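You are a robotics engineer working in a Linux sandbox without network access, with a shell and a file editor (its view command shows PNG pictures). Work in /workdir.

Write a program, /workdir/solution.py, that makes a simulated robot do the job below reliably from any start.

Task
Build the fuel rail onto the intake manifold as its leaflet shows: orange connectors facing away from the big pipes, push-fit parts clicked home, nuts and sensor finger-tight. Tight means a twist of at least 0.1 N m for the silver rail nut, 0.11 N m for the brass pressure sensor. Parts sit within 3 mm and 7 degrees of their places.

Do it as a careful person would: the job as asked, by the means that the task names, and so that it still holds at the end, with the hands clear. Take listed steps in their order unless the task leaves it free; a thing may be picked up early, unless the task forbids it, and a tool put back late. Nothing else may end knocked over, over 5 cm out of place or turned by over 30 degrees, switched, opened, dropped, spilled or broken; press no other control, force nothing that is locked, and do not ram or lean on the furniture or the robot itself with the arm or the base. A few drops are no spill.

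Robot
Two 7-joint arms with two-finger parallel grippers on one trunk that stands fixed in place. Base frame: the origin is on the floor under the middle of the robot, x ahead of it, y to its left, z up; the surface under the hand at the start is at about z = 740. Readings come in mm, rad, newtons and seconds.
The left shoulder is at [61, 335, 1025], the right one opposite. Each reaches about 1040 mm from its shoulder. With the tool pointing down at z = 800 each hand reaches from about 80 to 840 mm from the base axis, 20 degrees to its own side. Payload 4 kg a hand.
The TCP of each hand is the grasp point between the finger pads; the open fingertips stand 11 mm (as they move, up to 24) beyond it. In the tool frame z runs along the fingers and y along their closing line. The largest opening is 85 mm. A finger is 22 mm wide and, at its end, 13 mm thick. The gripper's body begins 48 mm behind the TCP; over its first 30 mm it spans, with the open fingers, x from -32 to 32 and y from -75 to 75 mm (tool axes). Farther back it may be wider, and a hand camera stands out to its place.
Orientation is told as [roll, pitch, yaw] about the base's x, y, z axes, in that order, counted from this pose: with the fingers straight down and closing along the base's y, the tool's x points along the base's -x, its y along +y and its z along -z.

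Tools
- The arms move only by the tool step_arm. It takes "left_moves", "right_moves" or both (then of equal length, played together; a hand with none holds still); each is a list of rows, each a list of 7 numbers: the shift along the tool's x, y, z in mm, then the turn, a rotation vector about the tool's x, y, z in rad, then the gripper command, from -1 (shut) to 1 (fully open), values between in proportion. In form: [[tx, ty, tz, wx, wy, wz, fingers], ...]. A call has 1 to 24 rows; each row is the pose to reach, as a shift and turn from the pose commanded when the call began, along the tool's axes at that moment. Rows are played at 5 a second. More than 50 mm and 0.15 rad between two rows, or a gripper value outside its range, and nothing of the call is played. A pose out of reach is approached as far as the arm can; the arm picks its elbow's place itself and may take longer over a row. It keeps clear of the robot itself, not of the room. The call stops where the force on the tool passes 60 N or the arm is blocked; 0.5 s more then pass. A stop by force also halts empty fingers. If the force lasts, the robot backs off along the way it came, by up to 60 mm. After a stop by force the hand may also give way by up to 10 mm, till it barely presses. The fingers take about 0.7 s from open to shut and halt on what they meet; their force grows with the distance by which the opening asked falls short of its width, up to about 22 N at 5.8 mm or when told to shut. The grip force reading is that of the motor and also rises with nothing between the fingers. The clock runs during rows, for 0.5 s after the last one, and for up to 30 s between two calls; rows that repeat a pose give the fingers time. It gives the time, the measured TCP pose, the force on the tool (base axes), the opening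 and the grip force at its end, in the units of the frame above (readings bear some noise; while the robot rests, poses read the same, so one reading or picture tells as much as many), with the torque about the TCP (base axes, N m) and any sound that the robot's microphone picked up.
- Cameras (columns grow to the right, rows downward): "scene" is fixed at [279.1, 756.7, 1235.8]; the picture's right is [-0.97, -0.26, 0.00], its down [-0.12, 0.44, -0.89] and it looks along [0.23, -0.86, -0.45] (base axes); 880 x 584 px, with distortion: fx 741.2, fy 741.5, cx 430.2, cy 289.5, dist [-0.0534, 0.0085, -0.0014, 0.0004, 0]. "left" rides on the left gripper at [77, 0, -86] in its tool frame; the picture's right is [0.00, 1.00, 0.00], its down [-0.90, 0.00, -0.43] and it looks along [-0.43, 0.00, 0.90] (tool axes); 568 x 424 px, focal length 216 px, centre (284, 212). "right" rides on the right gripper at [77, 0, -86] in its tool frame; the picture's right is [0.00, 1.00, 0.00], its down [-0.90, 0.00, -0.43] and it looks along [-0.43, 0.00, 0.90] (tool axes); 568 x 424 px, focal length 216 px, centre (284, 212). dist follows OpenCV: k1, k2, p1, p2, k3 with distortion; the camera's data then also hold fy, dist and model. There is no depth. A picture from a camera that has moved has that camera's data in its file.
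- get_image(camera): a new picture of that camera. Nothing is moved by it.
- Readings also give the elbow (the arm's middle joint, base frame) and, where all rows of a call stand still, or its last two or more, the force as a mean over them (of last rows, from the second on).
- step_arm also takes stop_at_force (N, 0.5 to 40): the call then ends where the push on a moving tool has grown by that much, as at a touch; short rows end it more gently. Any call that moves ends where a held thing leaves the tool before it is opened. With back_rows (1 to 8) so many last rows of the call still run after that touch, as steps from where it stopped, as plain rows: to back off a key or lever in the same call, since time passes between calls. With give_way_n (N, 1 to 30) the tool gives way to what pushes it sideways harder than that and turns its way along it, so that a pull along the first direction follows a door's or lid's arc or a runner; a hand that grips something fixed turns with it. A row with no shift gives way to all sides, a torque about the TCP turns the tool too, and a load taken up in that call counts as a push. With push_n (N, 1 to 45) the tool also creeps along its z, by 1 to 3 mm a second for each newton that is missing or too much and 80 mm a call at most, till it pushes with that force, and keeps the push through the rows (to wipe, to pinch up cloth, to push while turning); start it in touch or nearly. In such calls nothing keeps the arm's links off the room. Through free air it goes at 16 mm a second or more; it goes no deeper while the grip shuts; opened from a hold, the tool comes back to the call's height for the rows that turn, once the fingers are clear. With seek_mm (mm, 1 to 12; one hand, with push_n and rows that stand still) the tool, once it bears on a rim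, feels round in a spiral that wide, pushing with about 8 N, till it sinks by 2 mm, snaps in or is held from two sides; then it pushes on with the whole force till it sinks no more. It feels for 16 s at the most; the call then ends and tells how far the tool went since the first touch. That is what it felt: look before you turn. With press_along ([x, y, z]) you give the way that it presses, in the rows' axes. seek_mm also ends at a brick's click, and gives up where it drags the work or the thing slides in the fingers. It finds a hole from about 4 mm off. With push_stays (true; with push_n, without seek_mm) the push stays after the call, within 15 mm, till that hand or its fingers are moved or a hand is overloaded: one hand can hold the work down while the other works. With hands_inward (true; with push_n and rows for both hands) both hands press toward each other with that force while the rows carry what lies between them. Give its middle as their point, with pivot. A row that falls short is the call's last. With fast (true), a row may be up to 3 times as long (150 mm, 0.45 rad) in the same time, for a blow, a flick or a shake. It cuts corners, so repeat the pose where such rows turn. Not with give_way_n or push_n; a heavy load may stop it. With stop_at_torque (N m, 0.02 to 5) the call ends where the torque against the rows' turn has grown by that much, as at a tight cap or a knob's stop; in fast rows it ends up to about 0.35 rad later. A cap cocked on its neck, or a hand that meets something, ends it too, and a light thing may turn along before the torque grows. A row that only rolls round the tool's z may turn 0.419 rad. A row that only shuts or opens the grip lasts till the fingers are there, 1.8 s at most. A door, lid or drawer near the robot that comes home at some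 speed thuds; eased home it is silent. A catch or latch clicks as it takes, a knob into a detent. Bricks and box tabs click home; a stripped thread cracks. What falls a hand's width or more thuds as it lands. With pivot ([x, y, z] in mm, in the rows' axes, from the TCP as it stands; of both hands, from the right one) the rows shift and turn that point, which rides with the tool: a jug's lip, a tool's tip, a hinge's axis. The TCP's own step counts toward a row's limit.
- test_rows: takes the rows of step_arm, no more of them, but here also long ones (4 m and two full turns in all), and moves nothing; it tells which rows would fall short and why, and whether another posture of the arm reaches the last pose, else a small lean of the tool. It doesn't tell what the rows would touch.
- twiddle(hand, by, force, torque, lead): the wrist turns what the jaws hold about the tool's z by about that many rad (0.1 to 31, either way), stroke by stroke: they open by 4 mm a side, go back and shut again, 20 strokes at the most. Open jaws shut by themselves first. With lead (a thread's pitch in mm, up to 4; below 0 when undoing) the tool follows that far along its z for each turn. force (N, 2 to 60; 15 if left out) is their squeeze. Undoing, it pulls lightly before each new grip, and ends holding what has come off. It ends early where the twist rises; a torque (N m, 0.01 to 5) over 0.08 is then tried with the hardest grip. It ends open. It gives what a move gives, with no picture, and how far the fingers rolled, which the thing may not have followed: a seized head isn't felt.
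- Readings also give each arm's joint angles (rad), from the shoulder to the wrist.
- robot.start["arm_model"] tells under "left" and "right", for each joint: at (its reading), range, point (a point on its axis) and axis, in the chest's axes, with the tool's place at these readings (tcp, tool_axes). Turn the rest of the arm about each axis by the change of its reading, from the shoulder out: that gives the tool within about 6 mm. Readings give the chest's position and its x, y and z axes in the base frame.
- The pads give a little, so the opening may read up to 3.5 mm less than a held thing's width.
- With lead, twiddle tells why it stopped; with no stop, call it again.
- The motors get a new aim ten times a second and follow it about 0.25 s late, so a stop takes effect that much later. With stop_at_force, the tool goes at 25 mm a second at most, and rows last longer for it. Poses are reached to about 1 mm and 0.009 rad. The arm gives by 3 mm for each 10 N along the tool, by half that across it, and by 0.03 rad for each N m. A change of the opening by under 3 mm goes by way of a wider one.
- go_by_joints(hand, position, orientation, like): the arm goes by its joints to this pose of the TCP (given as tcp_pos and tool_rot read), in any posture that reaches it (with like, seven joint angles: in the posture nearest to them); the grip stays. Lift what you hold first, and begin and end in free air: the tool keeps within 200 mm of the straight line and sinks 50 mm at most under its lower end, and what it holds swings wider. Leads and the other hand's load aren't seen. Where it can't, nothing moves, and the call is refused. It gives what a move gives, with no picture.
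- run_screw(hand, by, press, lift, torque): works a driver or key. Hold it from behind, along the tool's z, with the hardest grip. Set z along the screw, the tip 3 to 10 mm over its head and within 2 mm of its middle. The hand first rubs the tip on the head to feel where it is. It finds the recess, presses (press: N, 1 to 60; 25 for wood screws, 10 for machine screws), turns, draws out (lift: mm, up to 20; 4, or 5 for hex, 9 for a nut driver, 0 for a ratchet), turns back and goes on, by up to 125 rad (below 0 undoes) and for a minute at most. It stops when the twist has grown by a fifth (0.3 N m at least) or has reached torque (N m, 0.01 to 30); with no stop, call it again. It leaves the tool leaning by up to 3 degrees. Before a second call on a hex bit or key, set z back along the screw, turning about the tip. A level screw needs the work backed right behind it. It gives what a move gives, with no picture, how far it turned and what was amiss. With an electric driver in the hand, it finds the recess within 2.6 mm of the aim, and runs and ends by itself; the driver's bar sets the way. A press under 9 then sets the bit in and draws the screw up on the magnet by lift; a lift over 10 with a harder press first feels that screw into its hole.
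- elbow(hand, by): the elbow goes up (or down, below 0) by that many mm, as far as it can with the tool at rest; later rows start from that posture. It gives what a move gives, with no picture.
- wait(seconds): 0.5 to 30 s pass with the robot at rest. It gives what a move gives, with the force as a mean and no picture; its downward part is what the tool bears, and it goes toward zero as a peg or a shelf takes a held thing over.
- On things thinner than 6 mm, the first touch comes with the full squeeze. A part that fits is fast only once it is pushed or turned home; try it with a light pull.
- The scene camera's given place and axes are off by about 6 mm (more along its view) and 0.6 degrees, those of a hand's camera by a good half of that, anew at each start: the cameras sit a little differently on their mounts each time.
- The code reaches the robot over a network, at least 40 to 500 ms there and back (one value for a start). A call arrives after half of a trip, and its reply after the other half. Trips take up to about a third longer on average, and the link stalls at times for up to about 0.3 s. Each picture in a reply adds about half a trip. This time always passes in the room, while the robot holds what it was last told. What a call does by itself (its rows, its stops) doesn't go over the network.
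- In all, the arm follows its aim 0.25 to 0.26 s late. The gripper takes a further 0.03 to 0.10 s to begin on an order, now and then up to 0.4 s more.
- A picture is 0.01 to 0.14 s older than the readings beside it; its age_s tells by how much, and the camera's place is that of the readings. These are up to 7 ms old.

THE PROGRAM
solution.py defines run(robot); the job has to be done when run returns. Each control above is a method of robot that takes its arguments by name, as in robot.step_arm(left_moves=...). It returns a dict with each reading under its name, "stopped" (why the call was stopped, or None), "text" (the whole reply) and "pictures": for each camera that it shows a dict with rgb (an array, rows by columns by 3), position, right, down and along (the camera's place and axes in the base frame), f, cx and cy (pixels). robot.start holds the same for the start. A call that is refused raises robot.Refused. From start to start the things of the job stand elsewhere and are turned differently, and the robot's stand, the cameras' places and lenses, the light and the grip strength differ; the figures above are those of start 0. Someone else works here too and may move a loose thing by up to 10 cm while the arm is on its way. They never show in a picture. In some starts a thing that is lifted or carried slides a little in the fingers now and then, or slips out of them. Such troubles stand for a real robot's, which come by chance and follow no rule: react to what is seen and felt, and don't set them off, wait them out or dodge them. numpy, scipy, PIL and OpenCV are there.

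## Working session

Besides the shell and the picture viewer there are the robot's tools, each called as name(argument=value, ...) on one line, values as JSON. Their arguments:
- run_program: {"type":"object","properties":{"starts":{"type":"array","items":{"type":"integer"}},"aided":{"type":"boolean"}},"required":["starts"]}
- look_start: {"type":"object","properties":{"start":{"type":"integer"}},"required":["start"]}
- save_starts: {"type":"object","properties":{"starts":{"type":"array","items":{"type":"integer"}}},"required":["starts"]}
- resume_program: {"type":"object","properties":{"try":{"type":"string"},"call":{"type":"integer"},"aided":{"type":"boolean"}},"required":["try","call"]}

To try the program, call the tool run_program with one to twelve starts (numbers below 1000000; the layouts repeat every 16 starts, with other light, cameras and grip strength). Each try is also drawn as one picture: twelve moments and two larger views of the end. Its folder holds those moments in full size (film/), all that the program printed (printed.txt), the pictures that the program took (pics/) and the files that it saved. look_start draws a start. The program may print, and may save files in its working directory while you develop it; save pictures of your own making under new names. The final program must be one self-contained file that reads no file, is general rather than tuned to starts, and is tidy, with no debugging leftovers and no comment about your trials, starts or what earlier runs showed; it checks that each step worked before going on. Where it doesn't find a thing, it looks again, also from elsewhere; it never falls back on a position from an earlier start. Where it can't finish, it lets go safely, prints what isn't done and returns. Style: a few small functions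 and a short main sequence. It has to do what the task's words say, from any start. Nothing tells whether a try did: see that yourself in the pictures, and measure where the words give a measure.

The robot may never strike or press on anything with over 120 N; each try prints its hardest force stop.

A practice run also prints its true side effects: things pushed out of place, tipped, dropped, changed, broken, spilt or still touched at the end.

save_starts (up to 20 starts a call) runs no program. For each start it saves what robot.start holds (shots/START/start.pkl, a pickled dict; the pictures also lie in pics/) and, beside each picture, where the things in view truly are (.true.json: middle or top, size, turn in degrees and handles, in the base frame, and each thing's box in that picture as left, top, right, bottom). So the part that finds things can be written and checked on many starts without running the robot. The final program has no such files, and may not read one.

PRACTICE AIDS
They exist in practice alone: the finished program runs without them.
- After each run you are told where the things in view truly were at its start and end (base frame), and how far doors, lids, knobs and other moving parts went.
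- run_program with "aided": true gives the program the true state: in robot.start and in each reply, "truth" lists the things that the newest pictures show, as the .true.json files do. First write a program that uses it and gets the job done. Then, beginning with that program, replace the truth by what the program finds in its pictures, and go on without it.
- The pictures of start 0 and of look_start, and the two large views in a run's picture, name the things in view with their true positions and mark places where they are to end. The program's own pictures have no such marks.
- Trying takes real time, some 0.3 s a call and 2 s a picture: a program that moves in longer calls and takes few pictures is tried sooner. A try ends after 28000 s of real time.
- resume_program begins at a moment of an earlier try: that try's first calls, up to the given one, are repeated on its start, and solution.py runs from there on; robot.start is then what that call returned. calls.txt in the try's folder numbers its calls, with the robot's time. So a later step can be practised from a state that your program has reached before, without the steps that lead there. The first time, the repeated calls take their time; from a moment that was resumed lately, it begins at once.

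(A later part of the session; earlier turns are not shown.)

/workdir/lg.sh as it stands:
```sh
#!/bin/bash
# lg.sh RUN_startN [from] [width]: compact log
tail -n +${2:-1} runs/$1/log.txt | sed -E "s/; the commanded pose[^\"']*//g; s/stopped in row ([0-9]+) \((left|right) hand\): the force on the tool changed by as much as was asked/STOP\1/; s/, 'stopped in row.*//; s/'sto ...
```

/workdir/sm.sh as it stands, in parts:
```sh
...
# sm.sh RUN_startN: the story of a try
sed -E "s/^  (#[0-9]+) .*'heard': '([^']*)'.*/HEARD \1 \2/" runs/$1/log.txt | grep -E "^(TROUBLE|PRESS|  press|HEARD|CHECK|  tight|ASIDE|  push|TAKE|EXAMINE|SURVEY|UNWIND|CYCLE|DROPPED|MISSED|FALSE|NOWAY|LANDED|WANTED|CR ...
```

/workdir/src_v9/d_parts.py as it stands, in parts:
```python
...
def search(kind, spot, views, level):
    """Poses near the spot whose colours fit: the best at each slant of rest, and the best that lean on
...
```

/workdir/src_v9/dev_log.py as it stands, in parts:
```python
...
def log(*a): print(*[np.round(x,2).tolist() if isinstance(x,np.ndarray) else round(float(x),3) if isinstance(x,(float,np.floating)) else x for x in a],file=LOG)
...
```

```bash
cd /workdir && grep -n "TAKE\|TROUBLE\|CHECK nut\|tight\|EXAMINE nut\|heard" runs/030_start87/log.txt | cut -c1-200 | tail -48
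```

```text
283:TAKE injector left 76 lean 1.729 0.0 T 0.0 [387.3 -169.5 748.4] tilt 90.0 yaw 90.0
307:TAKE injector left 17 lean 44.633 45.0 T 0.0 [485.7 128.0 756.9] tilt 0.0 yaw 59.9
343:TAKE injector left 17 lean 0.745 0.127 T 0.0 [571.7 15.5 753.4] tilt 0.1 yaw -91.9
355:  #240 l 492.4 [570.9 14.8 823.1] h3.11 l0.02,-0.01 w 16.8 F [-0.8, 0.2, -1.4] Mz 0.02 {'stopped': "stopped in row 17 (left hand): the force on the tool changed by as much as was asked; the comman
377:TAKE injector left 17 lean 29.586 60.0 T 0.0 [485.4 -135.0 756.9] tilt 0.0 yaw -90.1
402:TAKE injector right 17 lean 0.866 0.098 T 0.0 [565.2 -176.9 753.4] tilt 0.1 yaw -91.8
416:  #287 r 595.5 [565.7 -177.0 823.6] h-0.04  w 17.0 F [0.2, -1.0, 1.6] Mz 0.0 {'stopped': "stopped in row 6 (right hand): the force on the tool changed by as much as was asked; the commanded pose n
440:TAKE injector right 12 lean 3.158 9.338 T 0.0 [387.3 -169.5 748.4] tilt 90.0 yaw 90.0
463:TAKE injector right 17 lean 44.375 45.0 T 0.0 [485.7 128.0 756.9] tilt 0.0 yaw 89.9
500:TAKE injector left 17 lean 1.012 0.132 T 0.0 [575.2 111.5 753.8] tilt 0.1 yaw -92.0
514:  #362 l 783.1 [574.3 111.1 824.5] h-0.03  w 16.7 F [-0.3, -0.3, 0.7] Mz -0.02 {'stopped': "stopped in row 8 (left hand): the force on the tool changed by as much as was asked; the commanded pose 
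537:TAKE injector right 17 lean 44.841 45.0 T 0.0 [485.4 -135.0 756.9] tilt 0.0 yaw -60.1
559:TAKE injector right 17 lean 0.501 0.014 T 0.0 [568.1 -80.9 753.5] tilt 0.0 yaw -91.9
572:  #406 r 877.8 [568.7 -81.0 822.8] h-0.03  w 16.9 F [-0.1, -0.6, 0.8] Mz -0.02 {'stopped': "stopped in row 6 (right hand): the force on the tool changed by as much as was asked; the commanded pose
595:TAKE rail right 20 lean 0.253 0.528 T 0.0 [570.2 -32.5 840.2] tilt 0.1 yaw -91.9
608:  #433 r 942.8 [569.6 -30.0 853.6] h1.53 l0.02,-0.00 w 19.3 F [0.0, 0.0, -1.0] Mz 0.04 {'heard': 'pop, pop'}
625:  #444 r 968.9 [533.3 -175.4 833.0] h-0.04 l-0.40,0.01 w 0.1 F [-1.0, 0.3, 0.5] Mz 0.01 {'stopped': "stopped in row 7 (right hand): the force on the tool changed by as much as was asked; the comma
631:  #448 r 979.7 [542.9 112.9 832.8] h-0.03 l-0.40,0.01 w 0.1 F [0.0, -0.7, 0.0] Mz -0.03 {'stopped': "stopped in row 9 (right hand): the force on the tool changed by as much as was asked; the comma
637:  #452 r 989.8 [535.8 -79.9 832.9] h-0.03 l-0.39,0.01 w 0.1 F [-0.4, -1.1, 0.3] Mz 0.01 {'stopped': "stopped in row 8 (right hand): the force on the tool changed by as much as was asked; the comma
655:  #464 r 1021.0 [542.2 112.7 832.6] h-0.03 l-0.40,0.01 w 0.1 F [-0.9, 0.1, 1.3] Mz -0.01 {'stopped': "stopped in row 11 (right hand): the force on the tool changed by as much as was asked; the com
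664:EXAMINE nut [379.1 80.5 739.9] tilt 0.0 yaw -52.2 -> [379.6 80.2 740.1] tilt 0.0 yaw 150.3 0.605
666:TAKE nut right 15 lean 0.008 0.11 T 0.0 [600.9 -129.7 849.0] tilt 0.1 yaw 103.1
696:CHECK nut 1 [-0.1 -0.0 -0.9] tilt 0.2 yaw 0.0 0.39 0
697:TROUBLE the nut is not home
752:EXAMINE nut [600.8 -129.6 848.0] tilt 0.2 yaw 103.1 -> [600.9 -129.6 848.2] tilt 0.7 yaw -92.0 0.514
753:TAKE nut right 15 lean 0.674 0.029 T 0.4 [600.9 -129.9 849.3] tilt 0.0 yaw -106.9
760:TROUBLE stopped in row 6 (right hand): the held thing left the tool; the commanded pose is now the measured one
814:EXAMINE nut [600.9 -129.6 848.2] tilt 0.7 yaw -92.0 -> [600.3 -129.8 849.7] tilt 0.9 yaw -92.1 0.59
815:TAKE nut right 15 lean 0.921 0.021 T 0.203 [600.3 -130.1 849.3] tilt 0.0 yaw -32.1
822:TROUBLE stopped in row 6 (right hand): the held thing left the tool; the commanded pose is now the measured one
876:EXAMINE nut [600.3 -129.8 849.7] tilt 0.9 yaw -92.1 -> [600.8 -130.1 847.9] tilt 1.4 yaw -92.1 0.516
877:TAKE nut right 15 lean 2.296 0.931 T 0.222 [600.8 -130.1 849.5] tilt 0.1 yaw -167.0
884:TROUBLE the nut is stuck
938:EXAMINE nut [600.8 -130.1 847.9] tilt 1.4 yaw -92.1 -> [603.0 -130.0 848.3] tilt 0.9 yaw -91.7 0.529
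939:TAKE nut right 15 lean 0.892 0.202 T 0.575 [603.3 -130.3 849.3] tilt 0.0 yaw 118.5
946:TROUBLE stopped in row 6 (right hand): the held thing left the tool; the commanded pose is now the measured one
1005:EXAMINE nut [603.0 -130.0 848.3] tilt 0.9 yaw -91.7 -> [605.6 -128.7 851.6] tilt 26.7 yaw -87.4 0.535
1006:TAKE nut right 15 lean 21.554 5.224 T 0.784 [604.7 -130.0 849.5] tilt 0.1 yaw 58.8
1013:TROUBLE stopped in row 6 (right hand): the held thing left the tool; the commanded pose is now the measured one
1067:EXAMINE nut [480.5 -258.5 740.0] tilt 0.0 yaw 164.2 -> [480.5 -258.7 739.9] tilt 0.0 yaw 0.0 0.575
1068:TAKE nut right 15 lean 0.01 0.027 T 0.0 [604.3 -130.5 849.2] tilt 0.0 yaw 88.7
1104:CHECK nut 1 [0.1 0.0 -0.5] tilt 0.4 yaw 0.0 0.194 0
1112:CHECK nut 3 [0.1 0.1 10.6] tilt 1.3 yaw 0.2 0.452 0
1113:TROUBLE the nut is not home
1165:EXAMINE nut [604.0 -130.3 859.8] tilt 1.1 yaw 88.8 -> [604.1 -130.3 860.7] tilt 0.3 yaw -91.2 0.586
1167:TAKE nut right 15 lean 0.624 0.253 T 1.527 [604.2 -130.5 849.6] tilt 0.1 yaw 43.7
1200:CHECK nut 1 [-0.0 0.1 -1.2] tilt 0.2 yaw 0.0 0.301 0
1201:TROUBLE the nut is not home
```

```bash
cd /workdir && ./lg.sh 030_start87 664 420 | head -36; echo; ./lg.sh 030_start87 1068 420 | head -46; echo; ./lg.sh 030_start87 1167 420 | head -36
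```

```text
EXAMINE nut [379.1 80.5 739.9] tilt 0.0 yaw -52.2 -> [379.6 80.2 740.1] tilt 0.0 yaw 150.3 0.605
 neighbour sensor [378.5 113.0 739.8] tilt 0.0 yaw 0.0 -> [378.6 113.2 739.9] tilt 0.0 yaw 117.1 0.579
TAKE nut right 15 lean 0.008 0.11 T 0.0 [600.9 -129.7 849.0] tilt 0.1 yaw 103.1
 #472 r 1035.5 [383.7 109.9 819.8] h1.42 w 22.4 
 #473 r 1037.4 [379.0 79.9 812.8] h1.24 w 22.4 
 #474 r 1040.0 [379.5 80.7 775.4] h1.24 w 22.4 Mz -0.03 
 #475 r 1041.6 [380.0 80.4 767.1] h1.24 w 22.4 Mz -0.05 
 #476 r 1042.8 [380.1 80.4 767.4] h1.24 w 15.0 Mz -0.03 
 #477 r 1045.0 [379.8 79.8 797.5] h1.24 w 15.0 
 #478 r 1047.7 [445.5 80.2 807.6] h1.24 w 15.0 Mz -0.03 
 #479 r 1052.4 [600.3 -130.9 900.8] h0.42 w 15.0 
 #480 look r
 inhand [-0.08,-0.03,-0.09] [0.0,1.98,0.0] 0.603
 manifold [-0.04,0.17,-0.15] -2.545 0.744
 #481 r 1054.4 [601.4 -130.4 895.3] h0.42 w 15.0 Mz -0.04 
 #482 r 1057.1 [601.2 -129.8 884.3] h0.42 w 15.0 Mz -0.06 {"STOP9's line,as far along as the tool got"}
 peck [0,0] 8.04 [0.11,-0.13]
 #483 r 1058.3 [601.2 -130.0 884.2] h0.42 w 23.4 
 #484 r 1059.3 [600.5 -129.0 885.0] h0.35 w 23.4 
 #485 r 1120.4 [600.3 -130.2 882.4] h-2.96 w 23.5 {'fingers rolled': 15.882,'strokes': 6}
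 #486 r 1126.0 [600.5 -129.8 879.5] h0.10 w 23.5 
 #487 r 1127.2 [600.3 -129.4 879.5] h0.36 w 23.5 
 #488 r 1188.6 [599.8 -130.1 876.6] h-2.95 w 21.6 {'fingers rolled': 15.882,'strokes': 6}
 #489 r 1194.2 [600.4 -129.2 879.7] h0.11 w 21.6 
 #490 r 1195.5 [601.1 -130.0 879.3] h0.36 w 21.6 
 #491 r 1271.2 [600.3 -130.4 879.0] h-2.43 w 21.6 {'fingers rolled': 9.704,'strokes': 11}
 #492 r 1276.5 [600.5 -130.2 879.2] h0.36 w 21.6 
 #493 r 1339.3 [600.5 -130.4 880.3] h-1.39 w 23.4 {'fingers rolled': 7.662,'strokes': 8}
 #494 r 1340.4 [600.5 -130.5 880.2] h-1.39 w 23.4 
 #495 r 1342.6 [600.5 -131.1 915.5] h-1.39 w 23.4 
 #496 look r
 manifold [-0.17,-0.06,0.01] 1.122 0.761
CHECK nut 1 [-0.1 -0.0 -0.9] tilt 0.2 yaw 0.0 0.39 0
TROUBLE the nut is not home
 #497 r 1344.9 [600.5 -131.2 914.9] h-1.39 w 31.3 
 #498 r 1347.1 [600.4 -131.6 949.8] h-1.39 w 31.3 

TAKE nut right 15 lean 0.01 0.027 T 0.0 [604.3 -130.5 849.2] tilt 0.0 yaw 88.7
 #742 r 1928.1 [494.4 -231.3 820.2] h1.09 w 22.9 
 #743 r 1932.2 [480.9 -259.1 811.9] h-0.75 w 22.9 
 #744 r 1934.6 [480.4 -259.0 774.8] h-0.75 w 22.9 
 #745 r 1936.2 [481.0 -258.5 767.2] h-0.75 w 22.9 
 #746 r 1937.4 [480.9 -258.6 767.2] h-0.75 w 12.9 
 #747 r 1939.7 [480.6 -258.4 797.3] h-0.75 w 12.9 
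 #748 r 1945.0 [603.7 -129.6 901.7] h0.79 w 12.9 
 #749 look r
 inhand [0.06,-0.01,0.84] [-0.01,3.54,0.0] 0.587
 manifold [-0.49,-0.07,-0.06] -2.077 0.73
 #750 r 1947.0 [603.8 -129.5 895.4] h0.79 w 12.9 
 #751 r 1949.0 [604.1 -129.9 891.4] h0.79 w 12.9 {"STOP6's line,as far along as the tool got"}
 peck [0,0] 14.918 [0.03,-0.04]
 #752 r 1950.0 [604.2 -129.7 894.9] h0.79 w 12.9 
 #753 r 1951.1 [604.4 -129.8 893.2] h0.79 w 12.9 
 #754 r 1953.1 [604.1 -130.7 887.2] h0.79 w 12.9 {"STOP6's line,as far along as the tool got"}
 peck [0,0] 10.718 [-0.32,-0.73]
 #755 r 1954.3 [604.0 -130.4 887.2] h0.79 w 23.7 
 #756 r 1956.0 [603.6 -129.5 886.9] h0.35 w 23.7 
 #757 r 2017.4 [603.0 -131.4 888.0] h-2.97 w 23.4 {'fingers rolled': 15.882,'strokes': 6}
 #758 r 2023.0 [604.2 -129.6 882.6] h0.11 w 23.4 
 #759 r 2024.2 [604.6 -130.3 881.7] h0.36 w 23.4 
 #760 r 2085.4 [603.7 -129.8 881.1] h-2.97 w 26.5 {'fingers rolled': 15.882,'strokes': 6}
 #761 r 2091.0 [605.0 -130.3 879.2] h0.10 w 26.5 
 #762 r 2092.3 [604.0 -130.1 879.4] h0.36 w 26.5 
 #763 r 2153.4 [603.1 -130.8 878.4] h-2.95 w 26.5 {'fingers rolled': 15.882,'strokes': 6}
 #764 r 2159.1 [604.5 -129.9 879.3] h0.10 w 26.5 
 #765 r 2160.3 [604.1 -130.4 879.4] h0.36 w 26.5 Mz -0.03 
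 #766 r 2221.4 [603.8 -130.3 878.9] h-2.97 w 26.5 {'fingers rolled': 15.882,'strokes': 6}
 #767 r 2222.5 [603.8 -130.3 878.9] h-2.97 w 22.7 
 #768 r 2228.1 [603.6 -130.0 894.8] h0.11 l-0.01,0.02 w 22.7 
 #769 r 2233.7 [603.7 -130.1 914.1] h-3.10 w 22.7 
 #770 r 2234.9 [603.6 -129.6 914.3] h-2.97 w 22.7 
 #771 look r
 manifold [0.06,0.48,-0.07] -0.377 0.714
CHECK nut 1 [0.1 0.0 -0.5] tilt 0.4 yaw 0.0 0.194 0
 #772 r 2239.0 [560.6 -171.5 909.8] h2.33 w 22.7 
 #773 look r
 #774 r 2241.2 [647.9 -88.8 910.4] h2.33 w 22.7 
 #775 look r
 #776 r 2243.2 [583.2 -109.6 909.1] h2.33 w 22.7 
 #777 look r
 manifold [0.18,-0.26,0.06] 0.809 0.682
CHECK nut 3 [0.1 0.1 10.6] tilt 1.3 yaw 0.2 0.452 0
TROUBLE the nut is not home

TAKE nut right 15 lean 0.624 0.253 T 1.527 [604.2 -130.5 849.6] tilt 0.1 yaw 43.7
 #813 r 2359.6 [584.9 -107.4 919.6] h2.26 w 22.9 Mz 0.03 
 #814 r 2365.3 [601.8 -126.0 932.3] h-0.75 w 22.9 
 #815 r 2367.1 [604.0 -130.2 934.0] h-1.25 w 22.9 
 #816 r 2369.6 [604.0 -130.1 896.6] h-1.25 w 22.9 Mz 0.05 
 #817 r 2371.2 [603.8 -130.3 889.5] h-1.25 w 22.9 Mz -0.03 
 #818 r 2372.6 [603.9 -130.3 889.7] h-1.26 w 12.9 
 #819 r 2374.9 [604.3 -130.4 919.6] h-1.26 w 12.9 
 #820 r 2380.5 [604.2 -130.8 903.9] h1.10 w 12.9 
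 #821 look r
 inhand [-0.11,0.03,0.31] [-0.02,0.84,-0.0] 0.662
 manifold [-0.46,0.29,-0.12] -0.733 0.717
 #822 r 2382.7 [603.9 -129.6 897.2] h1.10 w 12.9 
 #823 r 2385.1 [604.3 -130.4 890.0] h1.10 w 12.9 {"STOP8's line,as far along as the tool got"}
 peck [0,0] 11.52 [-0.12,-0.51]
 #824 r 2386.3 [604.4 -130.4 890.0] h1.10 w 23.1 
 #825 r 2388.3 [604.5 -129.5 888.0] h0.36 w 23.5 
 #826 r 2448.8 [603.8 -131.1 887.0] h-2.96 w 21.7 {'fingers rolled': 15.882,'strokes': 6}
 #827 r 2454.4 [604.5 -130.7 883.4] h0.11 w 21.7 
 #828 r 2455.7 [604.6 -130.5 883.0] h0.36 w 21.7 
 #829 r 2517.0 [603.0 -130.6 881.4] h-2.97 l-0.00,0.02 w 25.9 {'fingers rolled': 15.882,'strokes': 6}
 #830 r 2522.7 [604.2 -130.5 879.3] h0.11 w 25.9 
 #831 r 2523.9 [604.0 -130.1 879.9] h0.36 w 25.9 Mz 0.03 
 #832 r 2585.2 [603.2 -130.6 880.2] h-2.97 w 25.9 {'fingers rolled': 15.882,'strokes': 6}
 #833 r 2590.9 [604.4 -130.5 879.5] h0.11 w 25.9 
 #834 r 2592.1 [604.2 -130.7 880.4] h0.36 w 25.9 
 #835 r 2653.2 [603.7 -130.6 880.3] h-2.96 w 25.9 Mz -0.03 {'fingers rolled': 15.882,'strokes': 6}
 #836 r 2654.7 [603.7 -130.5 879.0] h-2.96 w 22.8 
 #837 r 2660.3 [603.6 -130.9 896.6] h0.12 w 22.8 Mz 0.04 
 #838 r 2666.0 [604.0 -130.3 914.6] h-3.09 w 22.8 
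 #839 r 2667.0 [602.7 -130.8 914.1] h-2.96 w 22.8 
 #840 look r
 manifold [-0.13,-0.12,-0.11] -0.957 0.736
CHECK nut 1 [-0.0 0.1 -1.2] tilt 0.2 yaw 0.0 0.301 0
TROUBLE the nut is not home
 #841 r 2669.4 [603.2 -130.7 914.7] h-2.96 w 31.1 
```

```bash
cd /workdir && grep -h -B4 "tight at" runs/030_start{84,90,80,93}/log.txt | grep -v look | sed -E "s/; the commanded pose[^\"']*//g" | cut -c1-330 | head -60
```

```text
  #448 l 976.1 [604.0 180.3 877.8] h2.69  w 21.2 F [-0.4, -0.3, -0.1] Mz 0.0 {'fingers rolled': 15.882, 'strokes': 6}
  #449 l 981.4 [604.7 180.9 880.0] h-0.54  w 21.2 F [0.5, 0.2, -0.3] Mz 0.01 
  #450 l 982.4 [604.3 180.4 879.8] h-0.28  w 21.2 F [-0.1, 0.6, 0.2] Mz 0.01 
  #451 l 1021.0 [604.1 180.4 879.3] h-1.05  w 20.1 F [1.0, 0.1, 0.2] Mz 0.04 {'stopped': 'the twist at the wrist rose to the torque asked for', 'fingers rolled': 6.685, 'strokes': 5}
  tight at 2.483
--
  #550 l 1330.5 [599.8 -11.8 877.7] h2.62  w 21.4 F [0.1, 0.6, 0.0] Mz 0.02 {'fingers rolled': 15.882, 'strokes': 6}
  #551 l 1335.9 [599.4 -12.8 878.4] h-0.59  w 21.4 F [0.0, 0.7, 0.3] Mz -0.01 
  #552 l 1336.8 [599.4 -12.4 879.1] h-0.34  w 21.4 F [0.3, 0.1, 0.4] Mz 0.02 
  #553 l 1374.5 [599.7 -12.3 878.1] h-0.88  w 20.4 F [-0.4, -0.2, -0.1] Mz 0.0 {'stopped': 'the twist at the wrist rose to the torque asked for', 'fingers rolled': 6.685, 'strokes': 5}
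  tight at 1.745
--
  #615 l 1542.4 [567.3 49.3 887.6] h2.45 l-0.01,0.01 w 34.0 F [0.0, -0.9, -0.3] Mz 0.0 {'fingers rolled': 15.882, 'strokes': 6}
  #616 l 1547.7 [567.2 49.3 888.4] h-0.76  w 34.0 F [0.4, 0.0, -0.5] Mz 0.0 
  #617 l 1548.7 [567.1 49.0 889.1] h-0.51  w 34.0 F [-0.7, -0.5, 0.2] Mz 0.01 
  #618 l 1591.1 [567.6 49.8 888.8] h-2.44  w 36.1 F [0.0, 0.9, 0.3] Mz 0.02 {'stopped': 'the twist at the wrist rose to the torque asked for', 'fingers rolled': 8.936, 'strokes': 5}
  tight at 3.587
--
  #486 l 1098.5 [594.2 94.6 877.2] h2.58  w 19.8 F [0.6, 0.7, 0.6] Mz -0.03 {'fingers rolled': 15.708, 'strokes': 6}
  #487 l 1104.0 [594.7 94.8 879.3] h-0.67  w 19.8 F [-0.1, 0.0, -0.4] Mz 0.0 
  #488 l 1104.8 [594.6 93.6 879.4] h-0.55  w 19.8 F [0.7, 0.1, -0.9] Mz 0.02 
  #489 l 1142.9 [594.7 94.4 877.4] h-0.63  w 19.8 F [0.1, 0.0, -0.3] Mz -0.03 {'stopped': 'the twist at the wrist rose to the torque asked for', 'fingers rolled': 6.301, 'strokes': 5}
  tight at 0.711
--
  #515 r 1308.3 [600.9 -97.7 876.8] h-2.74  w 20.2 F [0.4, -0.1, 0.1] Mz 0.01 {'fingers rolled': 15.708, 'strokes': 6}
  #516 r 1313.7 [601.8 -97.7 878.9] h0.30  w 20.2 F [-0.7, -1.0, -0.2] Mz 0.0 
  #517 r 1314.6 [601.7 -97.4 879.4] h0.41  w 20.2 F [0.4, -0.3, 0.6] Mz -0.01 
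  #518 r 1344.2 [601.5 -98.3 878.1] h-1.68  w 20.2 F [0.2, 0.2, 0.9] Mz -0.03 {'stopped': 'the twist at the wrist rose to the torque asked for', 'fingers rolled': 5.62, 'strokes': 4}
  tight at 1.774
--
  #560 r 1470.9 [565.7 -37.3 888.2] h-2.62  w 36.9 F [-0.7, -0.3, 0.0] Mz 0.02 {'fingers rolled': 15.708, 'strokes': 6}
  #561 r 1476.3 [566.5 -37.7 887.7] h0.41  w 36.9 F [-0.6, 0.6, -0.9] Mz 0.0 
  #562 r 1477.2 [566.3 -37.0 888.0] h0.53  w 36.9 F [0.5, 0.1, 0.1] Mz -0.04 
  #563 r 1530.1 [565.7 -37.3 887.4] h0.23  w 36.8 F [0.9, 0.2, -1.1] Mz 0.01 {'stopped': 'the twist at the wrist rose to the torque asked for', 'fingers rolled': 9.652, 'strokes': 6}
  tight at 2.728
--
  #489 r 1338.9 [558.9 -95.6 877.6] h-2.87  w 21.2 F [-0.1, -0.2, -0.3] Mz 0.04 {'fingers rolled': 15.882, 'strokes': 6}
  #490 r 1344.7 [559.0 -95.5 879.2] h0.19  w 21.2 F [-0.3, -0.7, 0.9] Mz -0.01 
  #491 r 1346.3 [558.9 -96.5 879.1] h0.44  w 21.2 F [0.1, 0.5, 0.0] Mz 0.0 
  #492 r 1375.9 [559.0 -95.5 878.4] h-1.64  w 21.2 F [-0.2, 0.0, 0.5] Mz 0.01 {'stopped': 'the twist at the wrist rose to the torque asked for', 'fingers rolled': 5.794, 'strokes': 4}
  tight at 1.844
--
  #518 l 1552.3 [557.4 96.4 878.0] h2.51  w 21.4 F [0.0, 0.2, -0.3] Mz -0.01 {'fingers rolled': 15.882, 'strokes': 6}
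  #519 l 1558.1 [558.1 96.4 880.0] h-0.70  w 21.4 F [0.6, -0.8, 0.2] Mz 0.0 
  #520 l 1559.5 [557.3 96.1 879.5] h-0.45  w 21.4 F [-0.5, 0.3, 0.4] Mz 0.04 
  #521 l 1597.8 [557.0 97.0 877.7] h-0.97  w 20.1 F [0.3, 0.5, -0.1] Mz 0.03 {'stopped': 'the twist at the wrist rose to the torque asked for', 'fingers rolled': 6.685, 'strokes': 5}
  tight at 0.894
--
  #565 l 1743.7 [524.7 -34.2 889.8] h2.47  w 34.0 F [-0.3, 0.2, -0.2] Mz -0.02 {'fingers rolled': 15.708, 'strokes': 6}
  #566 l 1749.6 [525.6 -34.8 887.9] h-0.79  w 34.0 F [0.4, 0.3, -0.4] Mz -0.01 
  #567 l 1750.8 [524.9 -35.0 888.0] h-0.67  w 34.0 F [-0.6, 0.6, 0.5] Mz 0.0 
  #568 l 1793.0 [524.8 -34.4 887.5] h-2.70  w 34.0 F [0.0, -0.6, -0.2] Mz -0.05 {'stopped': 'the twist at the wrist rose to the torque asked for', 'fingers rolled': 8.762, 'strokes': 5}
  tight at 2.472
--
  #429 l 1144.9 [537.3 207.4 877.2] h2.53  w 23.2 F [0.0, -0.2, -0.2] Mz -0.02 {'fingers rolled': 16.057, 'strokes': 6}
  #430 l 1150.6 [538.1 207.2 879.6] h-0.75  w 23.2 F [0.7, -0.6, 0.3] Mz -0.02 
  #431 l 1152.4 [537.3 207.3 879.0] h-0.25  w 23.2 F [-0.6, -0.3, 0.4] Mz 0.01 
  #432 l 1182.1 [537.7 207.5 877.8] h-2.47  w 23.2 F [-1.0, -0.5, 0.1] Mz 0.0 {'stopped': 'the twist at the wrist rose to the torque asked for', 'fingers rolled': 5.952, 'strokes': 4}
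  tight at 1.389
--
```

```bash
cd /workdir && grep -n "#49[13] " runs/030_start87/log.txt | cut -c1-700; grep -n "twiddle" runs/030_start87/calls.txt | head -8 | cut -c1-500; echo; python3 - <<'E'
import re,glob
for f in sorted(glob.glob('/workdir/runs/0[23]*/log.txt')):
    seq=[];out=[];kind=''
    for l in open(f):
        if l.startswith('TAKE'):
            if seq: out.append(kind[0]+':'+','.join(seq))
            seq=[]; kind=l.split()[1]
        m=re.search(r"'fingers rolled': ([-\d.]+), 'strokes': (\d+)",l)
        if m: seq.append('%.0f/%s%s'%(float(m[1]),m[2],'T' if 'torque asked' in l else '?' if "'stopped'" in l else ''))
    if seq: out.append(kind[0]+':'+','.join(seq))
    if out and f.split('/')[-2][:3]>'024': print(f.split('/')[-2],'  '.join(out))
E
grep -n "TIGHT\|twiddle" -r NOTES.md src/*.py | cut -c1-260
```

```text
689:  #491 r 1271.2 [600.3 -130.4 879.0] h-2.43  w 21.6 F [-0.1, 0.2, -0.5] Mz 0.01 {'fingers rolled': 9.704, 'strokes': 11}
691:  #493 r 1339.3 [600.5 -130.4 880.3] h-1.39  w 23.4 F [-0.1, -0.2, -0.5] Mz 0.01 {'fingers rolled': 7.662, 'strokes': 8}
485:485 1120.4 s twiddle
488:488 1188.6 s twiddle
491:491 1271.2 s twiddle
493:493 1339.3 s twiddle
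757:757 2017.4 s twiddle
760:760 2085.4 s twiddle
763:763 2153.4 s twiddle
766:766 2221.4 s twiddle

025_start35 n:16/6,16/6,6/6T  n:16/6,16/6,7/5T  s:16/6,9/5T
025_start37 n:16/6,16/6,7/6T  n:16/6,16/6,7/5T  s:16/6,9/5T
025_start46 n:16/6,16/6,5/4T  n:16/6,16/6,6/4T  s:16/6,8/5T
025_start47 n:16/6,16/6,6/4T  n:16/6,16/6,7/5T  s:16/6,9/5T
026_start48 n:16/6,16/6,6/4T  n:16/7,16/6,7/5T  s:16/6,9/6T
026_start49 n:16/6,16/6,5/4T  n:16/6,16/6,6/4T  s:16/6,9/5T
026_start50 n:16/6,16/6,6/4T  n:16/6,16/6,7/5T  s:16/6,9/5T
026_start54 n:16/6,16/6,6/4T  n:16/6,16/6,6/4T  s:16/6,9/5T
026_start55 n:16/6,16/6,6/4T  n:16/6,16/6,6/4T  s:15/6,10/6T
026_start57 n:16/6,16/6,6/4T  n:16/6,16/6,7/5T  s:16/6,9/5T
026_start58 n:16/6,16/6,6/4T  n:16/6,16/6,6/4?,0/2T  s:16/6,9/6T
026_start59 n:16/6,16/6,6/4T  n:16/6,16/6,6/4T  s:16/6,9/5T
026_start60 n:16/6,16/6,6/4T  n:16/6,16/6,7/5T  s:16/6,9/5T
027_start51 n:16/6,16/6,7/5T  n:16/6,16/6,7/5T  s:16/6,9/5T
027_start52 n:16/6,16/6,6/5T  n:16/6,16/6,6/5T  s:16/6,9/5T
027_start53 n:16/6,16/6,6/4T  n:16/6,16/6,7/5T  s:16/6,10/6T
027_start62 n:16/6,16/6,6/4T  n:16/6,16/6,6/4T  s:16/6,8/5T
027_start65 n:16/6,16/6,5/4T  n:16/6,16/6,6/4T  s:16/6,9/5T
027_start66 n:16/6,16/6,6/4T  n:16/6,16/6,7/5T  s:16/6,9/5T
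027_start70 n:16/6,16/6,5/4T  n:16/6,16/6,6/4T  s:16/6,9/5T
027_start71 n:16/6,16/6,6/4T  n:16/6,16/6,6/5T  s:16/6,9/5T
027_start72 n:16/6,16/6,6/4T  n:16/6,16/6,6/4T  s:16/6,9/5T
027_start76 n:16/6,16/6,6/4T  n:16/6,16/6,5/4T  s:16/6,9/6T
028_start64 n:16/6,16/6,6/4T  n:16/6,16/6,7/5T  s:16/6,9/5T
028_start67 n:16/6,16/6,6/4?,0/2T  n:16/6,16/6,7/5T  s:16/6,9/5T
028_start68 n:16/6,16/6,7/5T  n:16/6,16/6,6/5T  s:16/6,9/5T
028_start73 n:16/6,16/6,6/4T  n:16/6,16/6,6/4?,0/2T  s:16/6,9/5T
028_start74 n:16/6,16/6,7/5T  n:16/6,16/6,6/4T  s:16/6,9/5T
028_start75 n:16/6,16/6,6/4T  n:16/6,16/6,6/4T  s:16/6,9/5T
028_start77 n:16/6,16/6,5/4T  n:16/6,16/6,6/4T  s:15/6,10/6T
028_start81 n:16/6,16/6,5/4T  n:16/6,16/6,7/5T  s:16/6,9/5T
028_start82 n:16/6,16/6,6/4T  n:16/6,16/6,7/5T  s:16/6,9/5T
028_start92 n:16/6,16/6,5/4T  n:16/6,16/6,6/4T  s:16/6,8/5T
030_start69 n:16/6,16/6,6/4T  n:16/6,16/6,6/4T  s:16/6,9/5T
030_start78 n:16/6,16/6,5/4T  n:16/6,16/6,6/4T  s:16/6,8/5T
030_start80 n:16/6,16/6,6/4T  n:16/6,16/6,7/5T  s:16/6,9/5T
030_start83 n:16/6,16/6,7/5T  n:16/6,16/6,7/5T  s:16/7,9/5T
030_start84 n:16/6,16/6,7/5T  n:16/6,16/6,7/5T  s:16/6,9/5T
030_start86 n:16/6,16/6,6/4T  n:16/6,16/6,6/4T  s:16/6,8/5T
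030_start87 n:16/6,16/6,10/11,8/8  n:16/6,16/6,16/6,16/6  n:16/6,16/6,16/6,16/6
030_start89 n:16/6,16/6,6/4T  n:16/6,16/6,6/4?,0/2T  s:16/6,9/5T
030_start90 n:16/6,16/6,6/5T  n:16/6,16/6,6/4T  s:16/6,10/6T
030_start93 n:16/6,16/6,6/4T  n:16/6,16/6,6/5T  s:16/6,9/6T
030_start95 n:16/6,16/6,6/4T  n:16/6,16/6,6/4T  s:16/6,9/6T
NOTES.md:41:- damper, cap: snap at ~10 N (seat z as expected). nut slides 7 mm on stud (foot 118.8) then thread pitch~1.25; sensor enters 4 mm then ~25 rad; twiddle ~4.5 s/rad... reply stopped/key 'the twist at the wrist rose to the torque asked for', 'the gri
src/b_models.py:92:KEYED, PITCH, TIGHT = ("injector", "rail"), 1.25, 0.18
src/e_arm.py:165:    def twiddle(self, angle):
src/e_arm.py:167:        reply = self.note(self.call(self.robot.twiddle, hand=self.side, by=angle, lead=PITCH, torque=TIGHT))
src/h_job.py:257:        if arm.twiddle(4 * 2 * pi):
```

```bash
cd /workdir && grep -n "TAKE\|TROUBLE\|CHECK\|EXAMINE rail\|^   rail\|'heard'" runs/030_start91/log.txt | sed -E "s/  (#[0-9]+) .*'heard': '([^']*)'.*/HEARD \1 \2/" | cut -c1-170 | tail -72
```

```text
342:CHECK injector 1 [0.4 -0.7 0.9] tilt 0.8 yaw 6.9 0.492 -1
350:CHECK injector 3 [-0.3 -0.5 0.5] tilt 0.4 yaw 6.8 0.53 -1
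351:TROUBLE the injector is not home
414:   rail [667.9 55.2 761.0] tilt 0.5 yaw -90.5 
432:TAKE injector left 17 lean 0.421 0.064 T 0.2 [505.7 150.5 753.8] tilt 0.1 yaw -90.1
438:HEARD #272 pop
446:HEARD #277 snap
452:CHECK injector 1 [-0.1 -0.9 0.7] tilt 0.9 yaw 2.1 0.56 -1
460:CHECK injector 3 [0.6 -0.6 0.4] tilt 0.8 yaw 0.4 0.529 -1
468:TAKE injector left 17 lean 0.729 1.549 T 0.0 [363.1 259.9 747.9] tilt 90.0 yaw -90.0
491:TAKE injector right 17 lean 44.396 45.0 T 0.0 [435.2 128.0 756.4] tilt 0.0 yaw 90.1
603:TAKE injector left 17 lean 1.074 0.127 T 0.0 [505.9 246.5 753.5] tilt 0.1 yaw -90.1
628:HEARD #416 snap
633:CHECK injector 1 [-0.8 -0.3 1.1] tilt 0.9 yaw 0.1 0.488 -1
641:CHECK injector 3 [-0.5 -0.2 0.8] tilt 0.5 yaw 1.2 0.476 -1
657:TAKE injector right 17 lean 0.591 1.476 T 0.0 [337.1 80.3 747.9] tilt 90.0 yaw 90.0
687:TAKE injector right 17 lean 29.053 60.0 T 0.0 [434.9 278.0 756.4] tilt 0.0 yaw 60.1
712:TAKE injector left 17 lean 0.799 0.103 T 0.0 [505.8 54.3 753.5] tilt 0.1 yaw -90.0
727:HEARD #497 snap
729:HEARD #498 pop
733:CHECK injector 1 [-0.2 -0.1 -0.8] tilt 0.4 yaw -6.7 0.368 0
741:CHECK injector 3 [-0.4 -0.6 0.4] tilt 0.8 yaw -6.5 0.528 0
742:TROUBLE the injector is not home
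795:   rail [667.8 55.2 761.6] tilt 0.4 yaw -90.5 
817:TAKE injector right 17 lean 1.217 0.053 T 0.2 [505.1 -41.4 753.8] tilt 0.1 yaw -90.1
822:HEARD #552 snap
823:HEARD #553 pop
831:HEARD #558 snap
837:CHECK injector 1 [0.1 -1.1 0.3] tilt 1.0 yaw 1.9 0.365 -1
845:CHECK injector 3 [0.9 -0.5 0.5] tilt 0.9 yaw 0.1 0.33 -1
854:TAKE injector left 17 lean 0.357 1.589 T 0.0 [337.1 80.3 747.9] tilt 90.0 yaw 90.0
884:TAKE injector right 17 lean 29.321 60.0 T 0.0 [434.9 278.0 756.4] tilt 0.0 yaw 60.1
893:TROUBLE the right hand did not get through: stopped in row 10 (right hand): the held thing left the tool; the commanded pose is now the measured one
939:   rail [667.9 55.2 761.2] tilt 0.5 yaw -90.6 
946:TROUBLE no injector is in sight
990:   rail [667.7 55.2 761.4] tilt 0.5 yaw -90.5 
1012:TAKE injector left 76 lean 0.0 0.0 T 0.0 [338.0 -65.8 747.7] tilt 89.5 yaw -19.2
1042:TAKE injector right 17 lean 33.092 56.629 T 0.4 [434.9 278.0 756.4] tilt 0.0 yaw -119.9
1074:TAKE injector left 17 lean 0.596 0.07 T 0.0 [504.7 54.7 754.0] tilt 0.1 yaw -90.3
1089:HEARD #742 snap
1095:CHECK injector 1 [-0.5 -0.0 -0.4] tilt 0.6 yaw -0.0 0.334 -1
1103:CHECK injector 3 [-0.6 -0.8 0.3] tilt 0.9 yaw 1.2 0.498 -1
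1110:EXAMINE rail [667.7 55.2 761.4] tilt 0.5 yaw -90.5 -> [667.9 55.1 761.4] tilt 0.2 yaw -90.6 0.685
1111:TAKE rail left 20 lean 12.535 12.678 T 0.2 [505.0 102.5 840.5] tilt 0.1 yaw -90.2
1118:TROUBLE stopped in row 7 (left hand): the held thing left the tool; the commanded pose is now the measured one
1173:   rail [676.8 54.9 763.1] tilt 36.3 yaw -90.3 
1187:EXAMINE rail [676.8 54.9 763.1] tilt 36.3 yaw -90.3 -> [676.8 54.9 763.0] tilt 36.3 yaw -90.3 0.58
1188:TAKE rail left 20 lean 24.739 24.993 T 0.0 [665.3 100.8 763.5] tilt 36.1 yaw -89.9
1194:TROUBLE the fingers met something beside the rail
1248:   rail [676.7 54.9 763.0] tilt 35.9 yaw -90.3 
1262:EXAMINE rail [676.7 54.9 763.0] tilt 35.9 yaw -90.3 -> [676.7 55.0 763.2] tilt 36.3 yaw -90.4 0.592
1263:TAKE rail left 20 lean 23.952 24.203 T 0.0 [665.3 100.8 763.5] tilt 36.1 yaw -89.9
1270:TROUBLE the fingers did not shut on the rail
1326:   rail [677.5 54.5 762.9] tilt 36.4 yaw -90.1 
1341:EXAMINE rail [677.5 54.5 762.9] tilt 36.4 yaw -90.1 -> [677.9 54.5 762.9] tilt 36.4 yaw -90.3 0.547
1342:TAKE rail left 20 lean 10.69 10.918 T 0.573 [665.3 100.8 763.5] tilt 36.1 yaw -89.9
1350:TROUBLE the left hand did not get through: stopped in row 6 (left hand): the held thing left the tool; the commanded pose is now the measured one
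1420:   rail [673.7 59.0 749.2] tilt 89.6 yaw -87.5 
1434:EXAMINE rail [673.7 59.0 749.2] tilt 89.6 yaw -87.5 -> [673.8 58.8 749.8] tilt 89.8 yaw -87.7 0.542
1435:TAKE rail left 20 lean 31.209 31.396 T 0.0 [677.3 100.8 756.1] tilt 90.0 yaw -89.9
1441:TROUBLE the fingers met something beside the rail
1510:   rail [674.0 58.9 749.8] tilt 94.0 yaw -87.7 
1530:EXAMINE rail [674.0 58.9 749.8] tilt 94.0 yaw -87.7 -> [674.2 59.0 750.0] tilt 92.8 yaw -87.5 0.347
1531:TROUBLE no rail lies where one was seen
1602:   rail [673.6 58.8 749.3] tilt 89.5 yaw -87.6 
1615:EXAMINE rail [673.6 58.8 749.3] tilt 89.5 yaw -87.6 -> [674.0 58.9 749.9] tilt 89.5 yaw -87.6 0.531
1616:TAKE rail left 20 lean 30.952 31.389 T 2.091 [665.3 100.8 756.1] tilt 90.0 yaw -89.9
1621:TROUBLE the fingers met something beside the rail
1690:   rail [673.6 58.7 750.1] tilt 89.9 yaw -87.6 
1704:EXAMINE rail [673.6 58.7 750.1] tilt 89.9 yaw -87.6 -> [673.9 58.9 749.7] tilt 89.9 yaw -87.6 0.548
1705:TAKE rail left 20 lean 31.371 31.41 T 4.891 [677.3 100.8 756.1] tilt 90.0 yaw -89.9
1711:TROUBLE the fingers met something beside the rail
```

```bash
cd /workdir && ./lg.sh 030_start91 1110 330 | head -10; echo; ./lg.sh 030_start91 1187 330 | head -9; echo;  ./lg.sh 030_start91 1262 330 | head -9; echo; ./lg.sh 030_start91 1341 330 | head -10; echo; ./lg.sh 030_start91 1434 330 | head -8; echo; ./lg.sh 030_start91 1615 330 | head -7; sed -n 1171,1186p runs/030_start91/log.txt | cut -c1-100; grep CALIB runs/030_start91/log.txt
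```

```text
EXAMINE rail [667.7 55.2 761.4] tilt 0.5 yaw -90.5 -> [667.9 55.1 761.4] tilt 0.2 yaw -90.6 0.685
TAKE rail left 20 lean 12.535 12.678 T 0.2 [505.0 102.5 840.5] tilt 0.1 yaw -90.2
 #758 l 1880.5 [646.5 34.3 820.4] h-2.36 w 27.6 
 #759 l 1883.2 [658.9 56.6 820.4] h-1.58 l-0.22,-0.03 w 27.6 
 #760 l 1885.6 [662.5 56.4 784.0] h-1.58 l-0.21,-0.03 w 27.6 
 #761 l 1887.1 [665.2 56.4 776.3] h-1.58 l-0.22,-0.02 w 27.6 
 #762 l 1888.3 [664.8 56.3 776.2] h-1.58 l-0.22,-0.02 w 18.7 
 #763 l 1890.8 [665.0 56.2 806.2] h-1.58 l-0.22,-0.02 w 0.0 {'stopped in row 7 (left hand): the held thing left the tool'}
TROUBLE stopped in row 7 (left hand): the held thing left the tool
 #764 l 1892.0 [665.0 56.1 806.1] h-1.58 l-0.22,-0.02 w 7.9 

EXAMINE rail [676.8 54.9 763.1] tilt 36.3 yaw -90.3 -> [676.8 54.9 763.0] tilt 36.3 yaw -90.3 0.58
TAKE rail left 20 lean 24.739 24.993 T 0.0 [665.3 100.8 763.5] tilt 36.1 yaw -89.9
 #800 l 1977.8 [656.4 36.8 820.9] h-2.48 w 28.1 
 #801 l 1983.4 [677.5 100.7 900.9] h-0.12 l-0.10,0.04 w 28.1 
 #802 l 1985.6 [677.9 100.9 842.1] h-0.13 l-0.40,0.16 w 28.1 
 #803 l 1988.0 [677.2 99.6 805.4] h-0.13 l-0.40,0.16 w 28.1 
 #804 l 1989.8 [677.4 98.3 800.3] h-0.13 l-0.40,0.16 w 27.7 Mz 0.03 {"STOP4's line,as far along as the tool got"}
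TROUBLE the fingers met something beside the rail
 #805 l 1991.0 [677.2 98.4 800.3] h-0.13 l-0.40,0.16 w 35.5 

EXAMINE rail [676.7 54.9 763.0] tilt 35.9 yaw -90.3 -> [676.7 55.0 763.2] tilt 36.3 yaw -90.4 0.592
TAKE rail left 20 lean 23.952 24.203 T 0.0 [665.3 100.8 763.5] tilt 36.1 yaw -89.9
 #840 l 2077.1 [655.9 34.5 822.2] h-2.43 w 28.6 
 #841 l 2083.0 [676.3 23.3 895.9] h-0.07 l-0.10,0.02 w 28.6 
 #842 l 2085.2 [676.6 23.2 841.7] h-0.07 l-0.41,0.09 w 28.6 
 #843 l 2087.6 [676.1 22.7 805.8] h-0.07 l-0.41,0.08 w 28.6 
 #844 l 2089.4 [677.0 21.3 799.8] h-0.07 l-0.41,0.08 w 28.6 F [0.0,0.1,3.1] 
 #845 l 2090.6 [676.2 21.1 803.8] h-0.06 l-0.42,0.08 w 14.7 F [-3.9,1.9,9.9] Mz 0.03 
TROUBLE the fingers did not shut on the rail

EXAMINE rail [677.5 54.5 762.9] tilt 36.4 yaw -90.1 -> [677.9 54.5 762.9] tilt 36.4 yaw -90.3 0.547
TAKE rail left 20 lean 10.69 10.918 T 0.573 [665.3 100.8 763.5] tilt 36.1 yaw -89.9
 #883 l 2182.6 [650.0 51.2 821.7] h-3.01 w 28.2 
 #884 l 2184.4 [684.8 89.0 843.4] h-3.01 l-0.14,-0.12 w 28.2 
 #885 l 2186.9 [684.0 90.8 806.9] h-3.01 l-0.14,-0.12 w 28.2 
 #886 l 2188.6 [684.4 91.5 799.3] h-3.01 l-0.14,-0.12 w 28.3 
 #887 l 2190.5 [684.4 91.6 799.9] h-3.01 l-0.14,-0.12 w 18.8 F [-0.1,-0.3,2.3] Mz 0.08 
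 #888 l 2192.7 [683.4 92.1 829.1] h-3.02 l-0.14,-0.12 w 18.3 F [-1.2,0.8,-4.2] Mz 0.07 
 #889 l 2195.0 [682.0 105.0 894.6] h-3.02 l-0.15,-0.12 w 0.0 F [0.5,2.1,-0.7] Mz -0.05 {'stopped in row 6 (left hand): the held thing left the tool'}
TROUBLE the left hand did not get through: stopped in row 6 (left hand): the held thing left the tool

EXAMINE rail [673.7 59.0 749.2] tilt 89.6 yaw -87.5 -> [673.8 58.8 749.8] tilt 89.8 yaw -87.7 0.542
TAKE rail left 20 lean 31.209 31.396 T 0.0 [677.3 100.8 756.1] tilt 90.0 yaw -89.9
 #926 l 2284.3 [648.6 38.4 819.3] h-2.36 w 27.5 
 #927 l 2290.0 [644.3 90.2 826.0] h-0.01 l-0.21,-0.07 w 27.5 
 #928 l 2292.0 [644.8 90.6 814.5] h-0.01 l-0.51,-0.18 w 27.5 
 #929 l 2294.4 [644.7 93.6 777.8] h-0.01 l-0.51,-0.18 w 27.5 
 #930 l 2295.9 [644.9 93.3 775.4] h-0.01 l-0.51,-0.18 w 27.5 {"STOP4's line,as far along as the tool got"}
TROUBLE the fingers met something beside the rail

EXAMINE rail [673.6 58.8 749.3] tilt 89.5 yaw -87.6 -> [674.0 58.9 749.9] tilt 89.5 yaw -87.6 0.531
TAKE rail left 20 lean 30.952 31.389 T 2.091 [665.3 100.8 756.1] tilt 90.0 yaw -89.9
 #1007 l 2475.1 [690.4 81.3 872.5] h0.87 w 27.5 
 #1008 l 2479.8 [644.8 106.0 815.0] h0.09 l-0.52,0.13 w 27.5 
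 #1009 l 2482.3 [643.9 102.8 778.0] h0.09 l-0.52,0.13 w 27.5 
 #1010 l 2484.0 [644.1 102.1 774.7] h0.08 l-0.52,0.13 w 27.5 {"STOP4's line,as far along as the tool got"}
TROUBLE the fingers met something beside the rail
  found nut 0.697
SURVEY [505.0 102.7 739.9] tilt 0.0 yaw -90.3 
   rail [676.8 54.9 763.1] tilt 36.3 yaw -90.3 
   damper [406.6 -62.4 739.4] tilt 0.0 yaw 0.0 
   sensor [405.9 9.5 738.7] tilt 0.1 yaw 65.7 
   cap [384.7 60.6 740.0] tilt 0.0 yaw 136.9 
   cap [413.0 -9.5 739.8] tilt 0.0 yaw -51.4 
   nut [350.8 -105.0 739.6] tilt 0.0 yaw 48.4 
   nut [539.8 201.3 852.1] tilt 32.3 yaw -89.9
  #793 r 1963.1 [380.1 -491.0 1058.7] h0.00  w 85.0 F [0.4, 0.8, 1.1] Mz -0.02 
  #794 l 1968.3 [716.8 8.9 908.0] h-2.48 l-0.12,0.06 w 85.1 F [-0.4, 0.3, 0.8] Mz 0.0 
  #795 look l
  #796 l 1971.0 [644.0 104.5 821.6] h-2.47  w 85.1 F [-0.4, -0.5, 0.3] Mz 0.01 
  #797 look l
  #798 l 1972.9 [656.2 36.6 821.1] h-2.48  w 85.1 F [0.2, -0.9, 0.2] Mz 0.01 
  #799 look l
CALIBRATED [-0.53, -1.54, 1.75] [435.1 99.8 739.8] tilt 0.0 yaw 0.0 0.995
CALIBRATED [-0.76, -3.74, 0.32] [435.3 100.2 739.4] tilt 0.0 yaw 0.1 0.71
```

```bash
cd /workdir && for s in 84 90 80 83 69 86 87 89 91 95; do echo "== $s"; awk '/^SURVEY/{n++} /^   (nut|grommet|spacer|cap|damper|sensor)/{ if($4+0>760) print n": "$0}' runs/030_start$s/log.txt | head -8; done; echo; grep -n "candidate nut\|found nut\|^SURVEY" runs/030_start91/log.txt | sed -n 1,42p | cut -c1-100
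```

```text
== 84
1:    damper [404.2 -99.1 773.1] tilt 180.0 yaw 101.2 
2:    damper [404.1 -99.1 773.3] tilt 180.0 yaw 2.0 
3:    damper [404.0 -99.2 773.2] tilt 180.0 yaw 77.7 
== 90
== 80
== 83
== 69
== 86
1:    damper [325.3 99.1 772.8] tilt 180.0 yaw 124.3 
2:    damper [325.2 99.4 772.8] tilt 180.0 yaw 15.9 
3:    damper [325.3 99.3 772.9] tilt 180.0 yaw 13.5 
4:    damper [325.1 99.3 772.8] tilt 180.0 yaw -45.3 
== 87
2:    nut [600.8 -129.6 848.0] tilt 0.2 yaw 103.1
3:    nut [600.9 -129.6 848.2] tilt 0.7 yaw -92.0
4:    nut [600.3 -129.8 849.7] tilt 0.9 yaw -92.1
5:    nut [600.8 -130.1 847.9] tilt 1.4 yaw -92.1
6:    nut [603.0 -130.0 848.3] tilt 0.9 yaw -91.7
7:    nut [605.6 -128.7 851.6] tilt 26.7 yaw -87.4
8:    nut [604.0 -130.3 859.8] tilt 1.1 yaw 88.8 
8:    nut [605.6 -128.7 851.6] tilt 26.7 yaw -87.4
== 89
1:    damper [378.8 55.8 764.8] tilt 111.1 yaw 74.1 
2:    damper [378.8 55.8 765.4] tilt 110.9 yaw 74.3 
3:    damper [407.8 -41.0 760.3] tilt 100.0 yaw 55.4 
== 91
3:    nut [539.8 201.3 852.1] tilt 32.3 yaw -89.9
4:    nut [539.8 201.3 852.1] tilt 32.3 yaw -89.9
5:    nut [539.8 201.3 852.1] tilt 32.3 yaw -89.9
6:    nut [539.8 201.3 852.1] tilt 32.3 yaw -89.9
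7:    nut [539.8 201.3 852.1] tilt 32.3 yaw -89.9
8:    nut [539.8 201.3 852.1] tilt 32.3 yaw -89.9
9:    nut [539.8 201.3 852.1] tilt 32.3 yaw -89.9
10:    nut [539.8 201.3 852.1] tilt 32.3 yaw -89.9
== 95

94:  candidate nut [-44.2 -229.0 -0.1] tilt 0.0 yaw -0.1 0.372
95:  candidate nut [-84.9 -205.3 0.3] tilt 0.0 yaw 75.0 0.584
96:  candidate nut [-43.5 -230.6 11.1] tilt 180.0 yaw -26.1 0.233
97:  candidate nut [204.8 155.9 11.7] tilt 80.4 yaw -178.4 0.355
98:  candidate nut [184.3 -160.6 4.0] tilt 0.0 yaw 157.0 0.278
99:  candidate nut [233.9 -68.8 0.0] tilt 0.0 yaw -0.1 0.222
100:  found nut 0.584
101:SURVEY [506.0 102.6 739.7] tilt 0.1 yaw -90.0 
399:  candidate nut [-44.5 -229.4 0.0] tilt 0.0 yaw -0.1 0.36
400:  candidate nut [-84.8 -205.2 0.4] tilt 0.0 yaw 47.4 0.601
401:  candidate nut [234.7 -202.3 -0.0] tilt 0.0 yaw -29.6 0.225
402:  candidate nut [236.3 -75.4 -0.0] tilt 0.0 yaw -30.4 0.25
403:  candidate nut [184.7 -159.4 3.8] tilt 0.0 yaw 145.7 0.249
404:  candidate nut [193.8 151.3 8.9] tilt 97.4 yaw -97.0 0.265
405:  candidate nut [107.3 96.5 112.7] tilt 30.5 yaw -93.2 0.27
406:  candidate nut [106.0 -92.5 113.1] tilt 28.1 yaw -86.7 0.25
407:  candidate nut [6.3 193.6 26.9] tilt 0.0 yaw 67.6 0.233
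408:  candidate nut [209.6 99.8 -0.0] tilt 0.0 yaw -21.6 0.231
409:  candidate nut [236.3 -28.1 0.0] tilt 0.0 yaw -28.8 0.264
410:  candidate nut [-5.9 194.1 27.0] tilt 0.0 yaw 174.1 0.223
411:  candidate nut [209.4 101.3 4.1] tilt 0.0 yaw -44.9 0.302
412:  found nut 0.701
413:SURVEY [505.6 102.5 739.7] tilt 0.1 yaw -90.1 
785:  candidate nut [-44.3 -229.5 -0.1] tilt 0.0 yaw -88.3 0.388
786:  candidate nut [-84.8 -205.4 0.4] tilt 0.0 yaw -91.4 0.541
787:  candidate nut [195.2 163.8 4.2] tilt 0.0 yaw 80.9 0.243
788:  candidate nut [194.9 -159.9 3.9] tilt 0.0 yaw -8.2 0.227
789:  candidate nut [234.4 79.7 11.0] tilt 180.0 yaw 89.0 0.238
790:  candidate nut [104.8 100.9 112.7] tilt 32.3 yaw -90.1 0.313
791:  candidate nut [102.0 -93.3 112.9] tilt 29.5 yaw -91.1 0.231
792:  found nut 0.641
793:  found nut 0.413
794:SURVEY [505.5 102.6 739.9] tilt 0.1 yaw -90.1 
935:  candidate nut [-44.4 -229.4 -0.2] tilt 0.0 yaw -0.1 0.359
936:  candidate nut [-84.7 -205.2 0.2] tilt 0.0 yaw 47.9 0.616
937:  found nut 0.716
938:SURVEY [505.0 102.8 740.0] tilt 0.0 yaw -90.3 
986:  candidate nut [-44.5 -229.3 -0.0] tilt 0.0 yaw -0.1 0.354
987:  candidate nut [-85.0 -205.3 0.2] tilt 0.0 yaw 71.3 0.508
988:  found nut 0.608
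989:SURVEY [504.9 102.7 740.0] tilt 0.1 yaw -90.3 
1169:  candidate nut [-44.5 -229.2 -0.1] tilt 0.0 yaw -0.1 0.357
```

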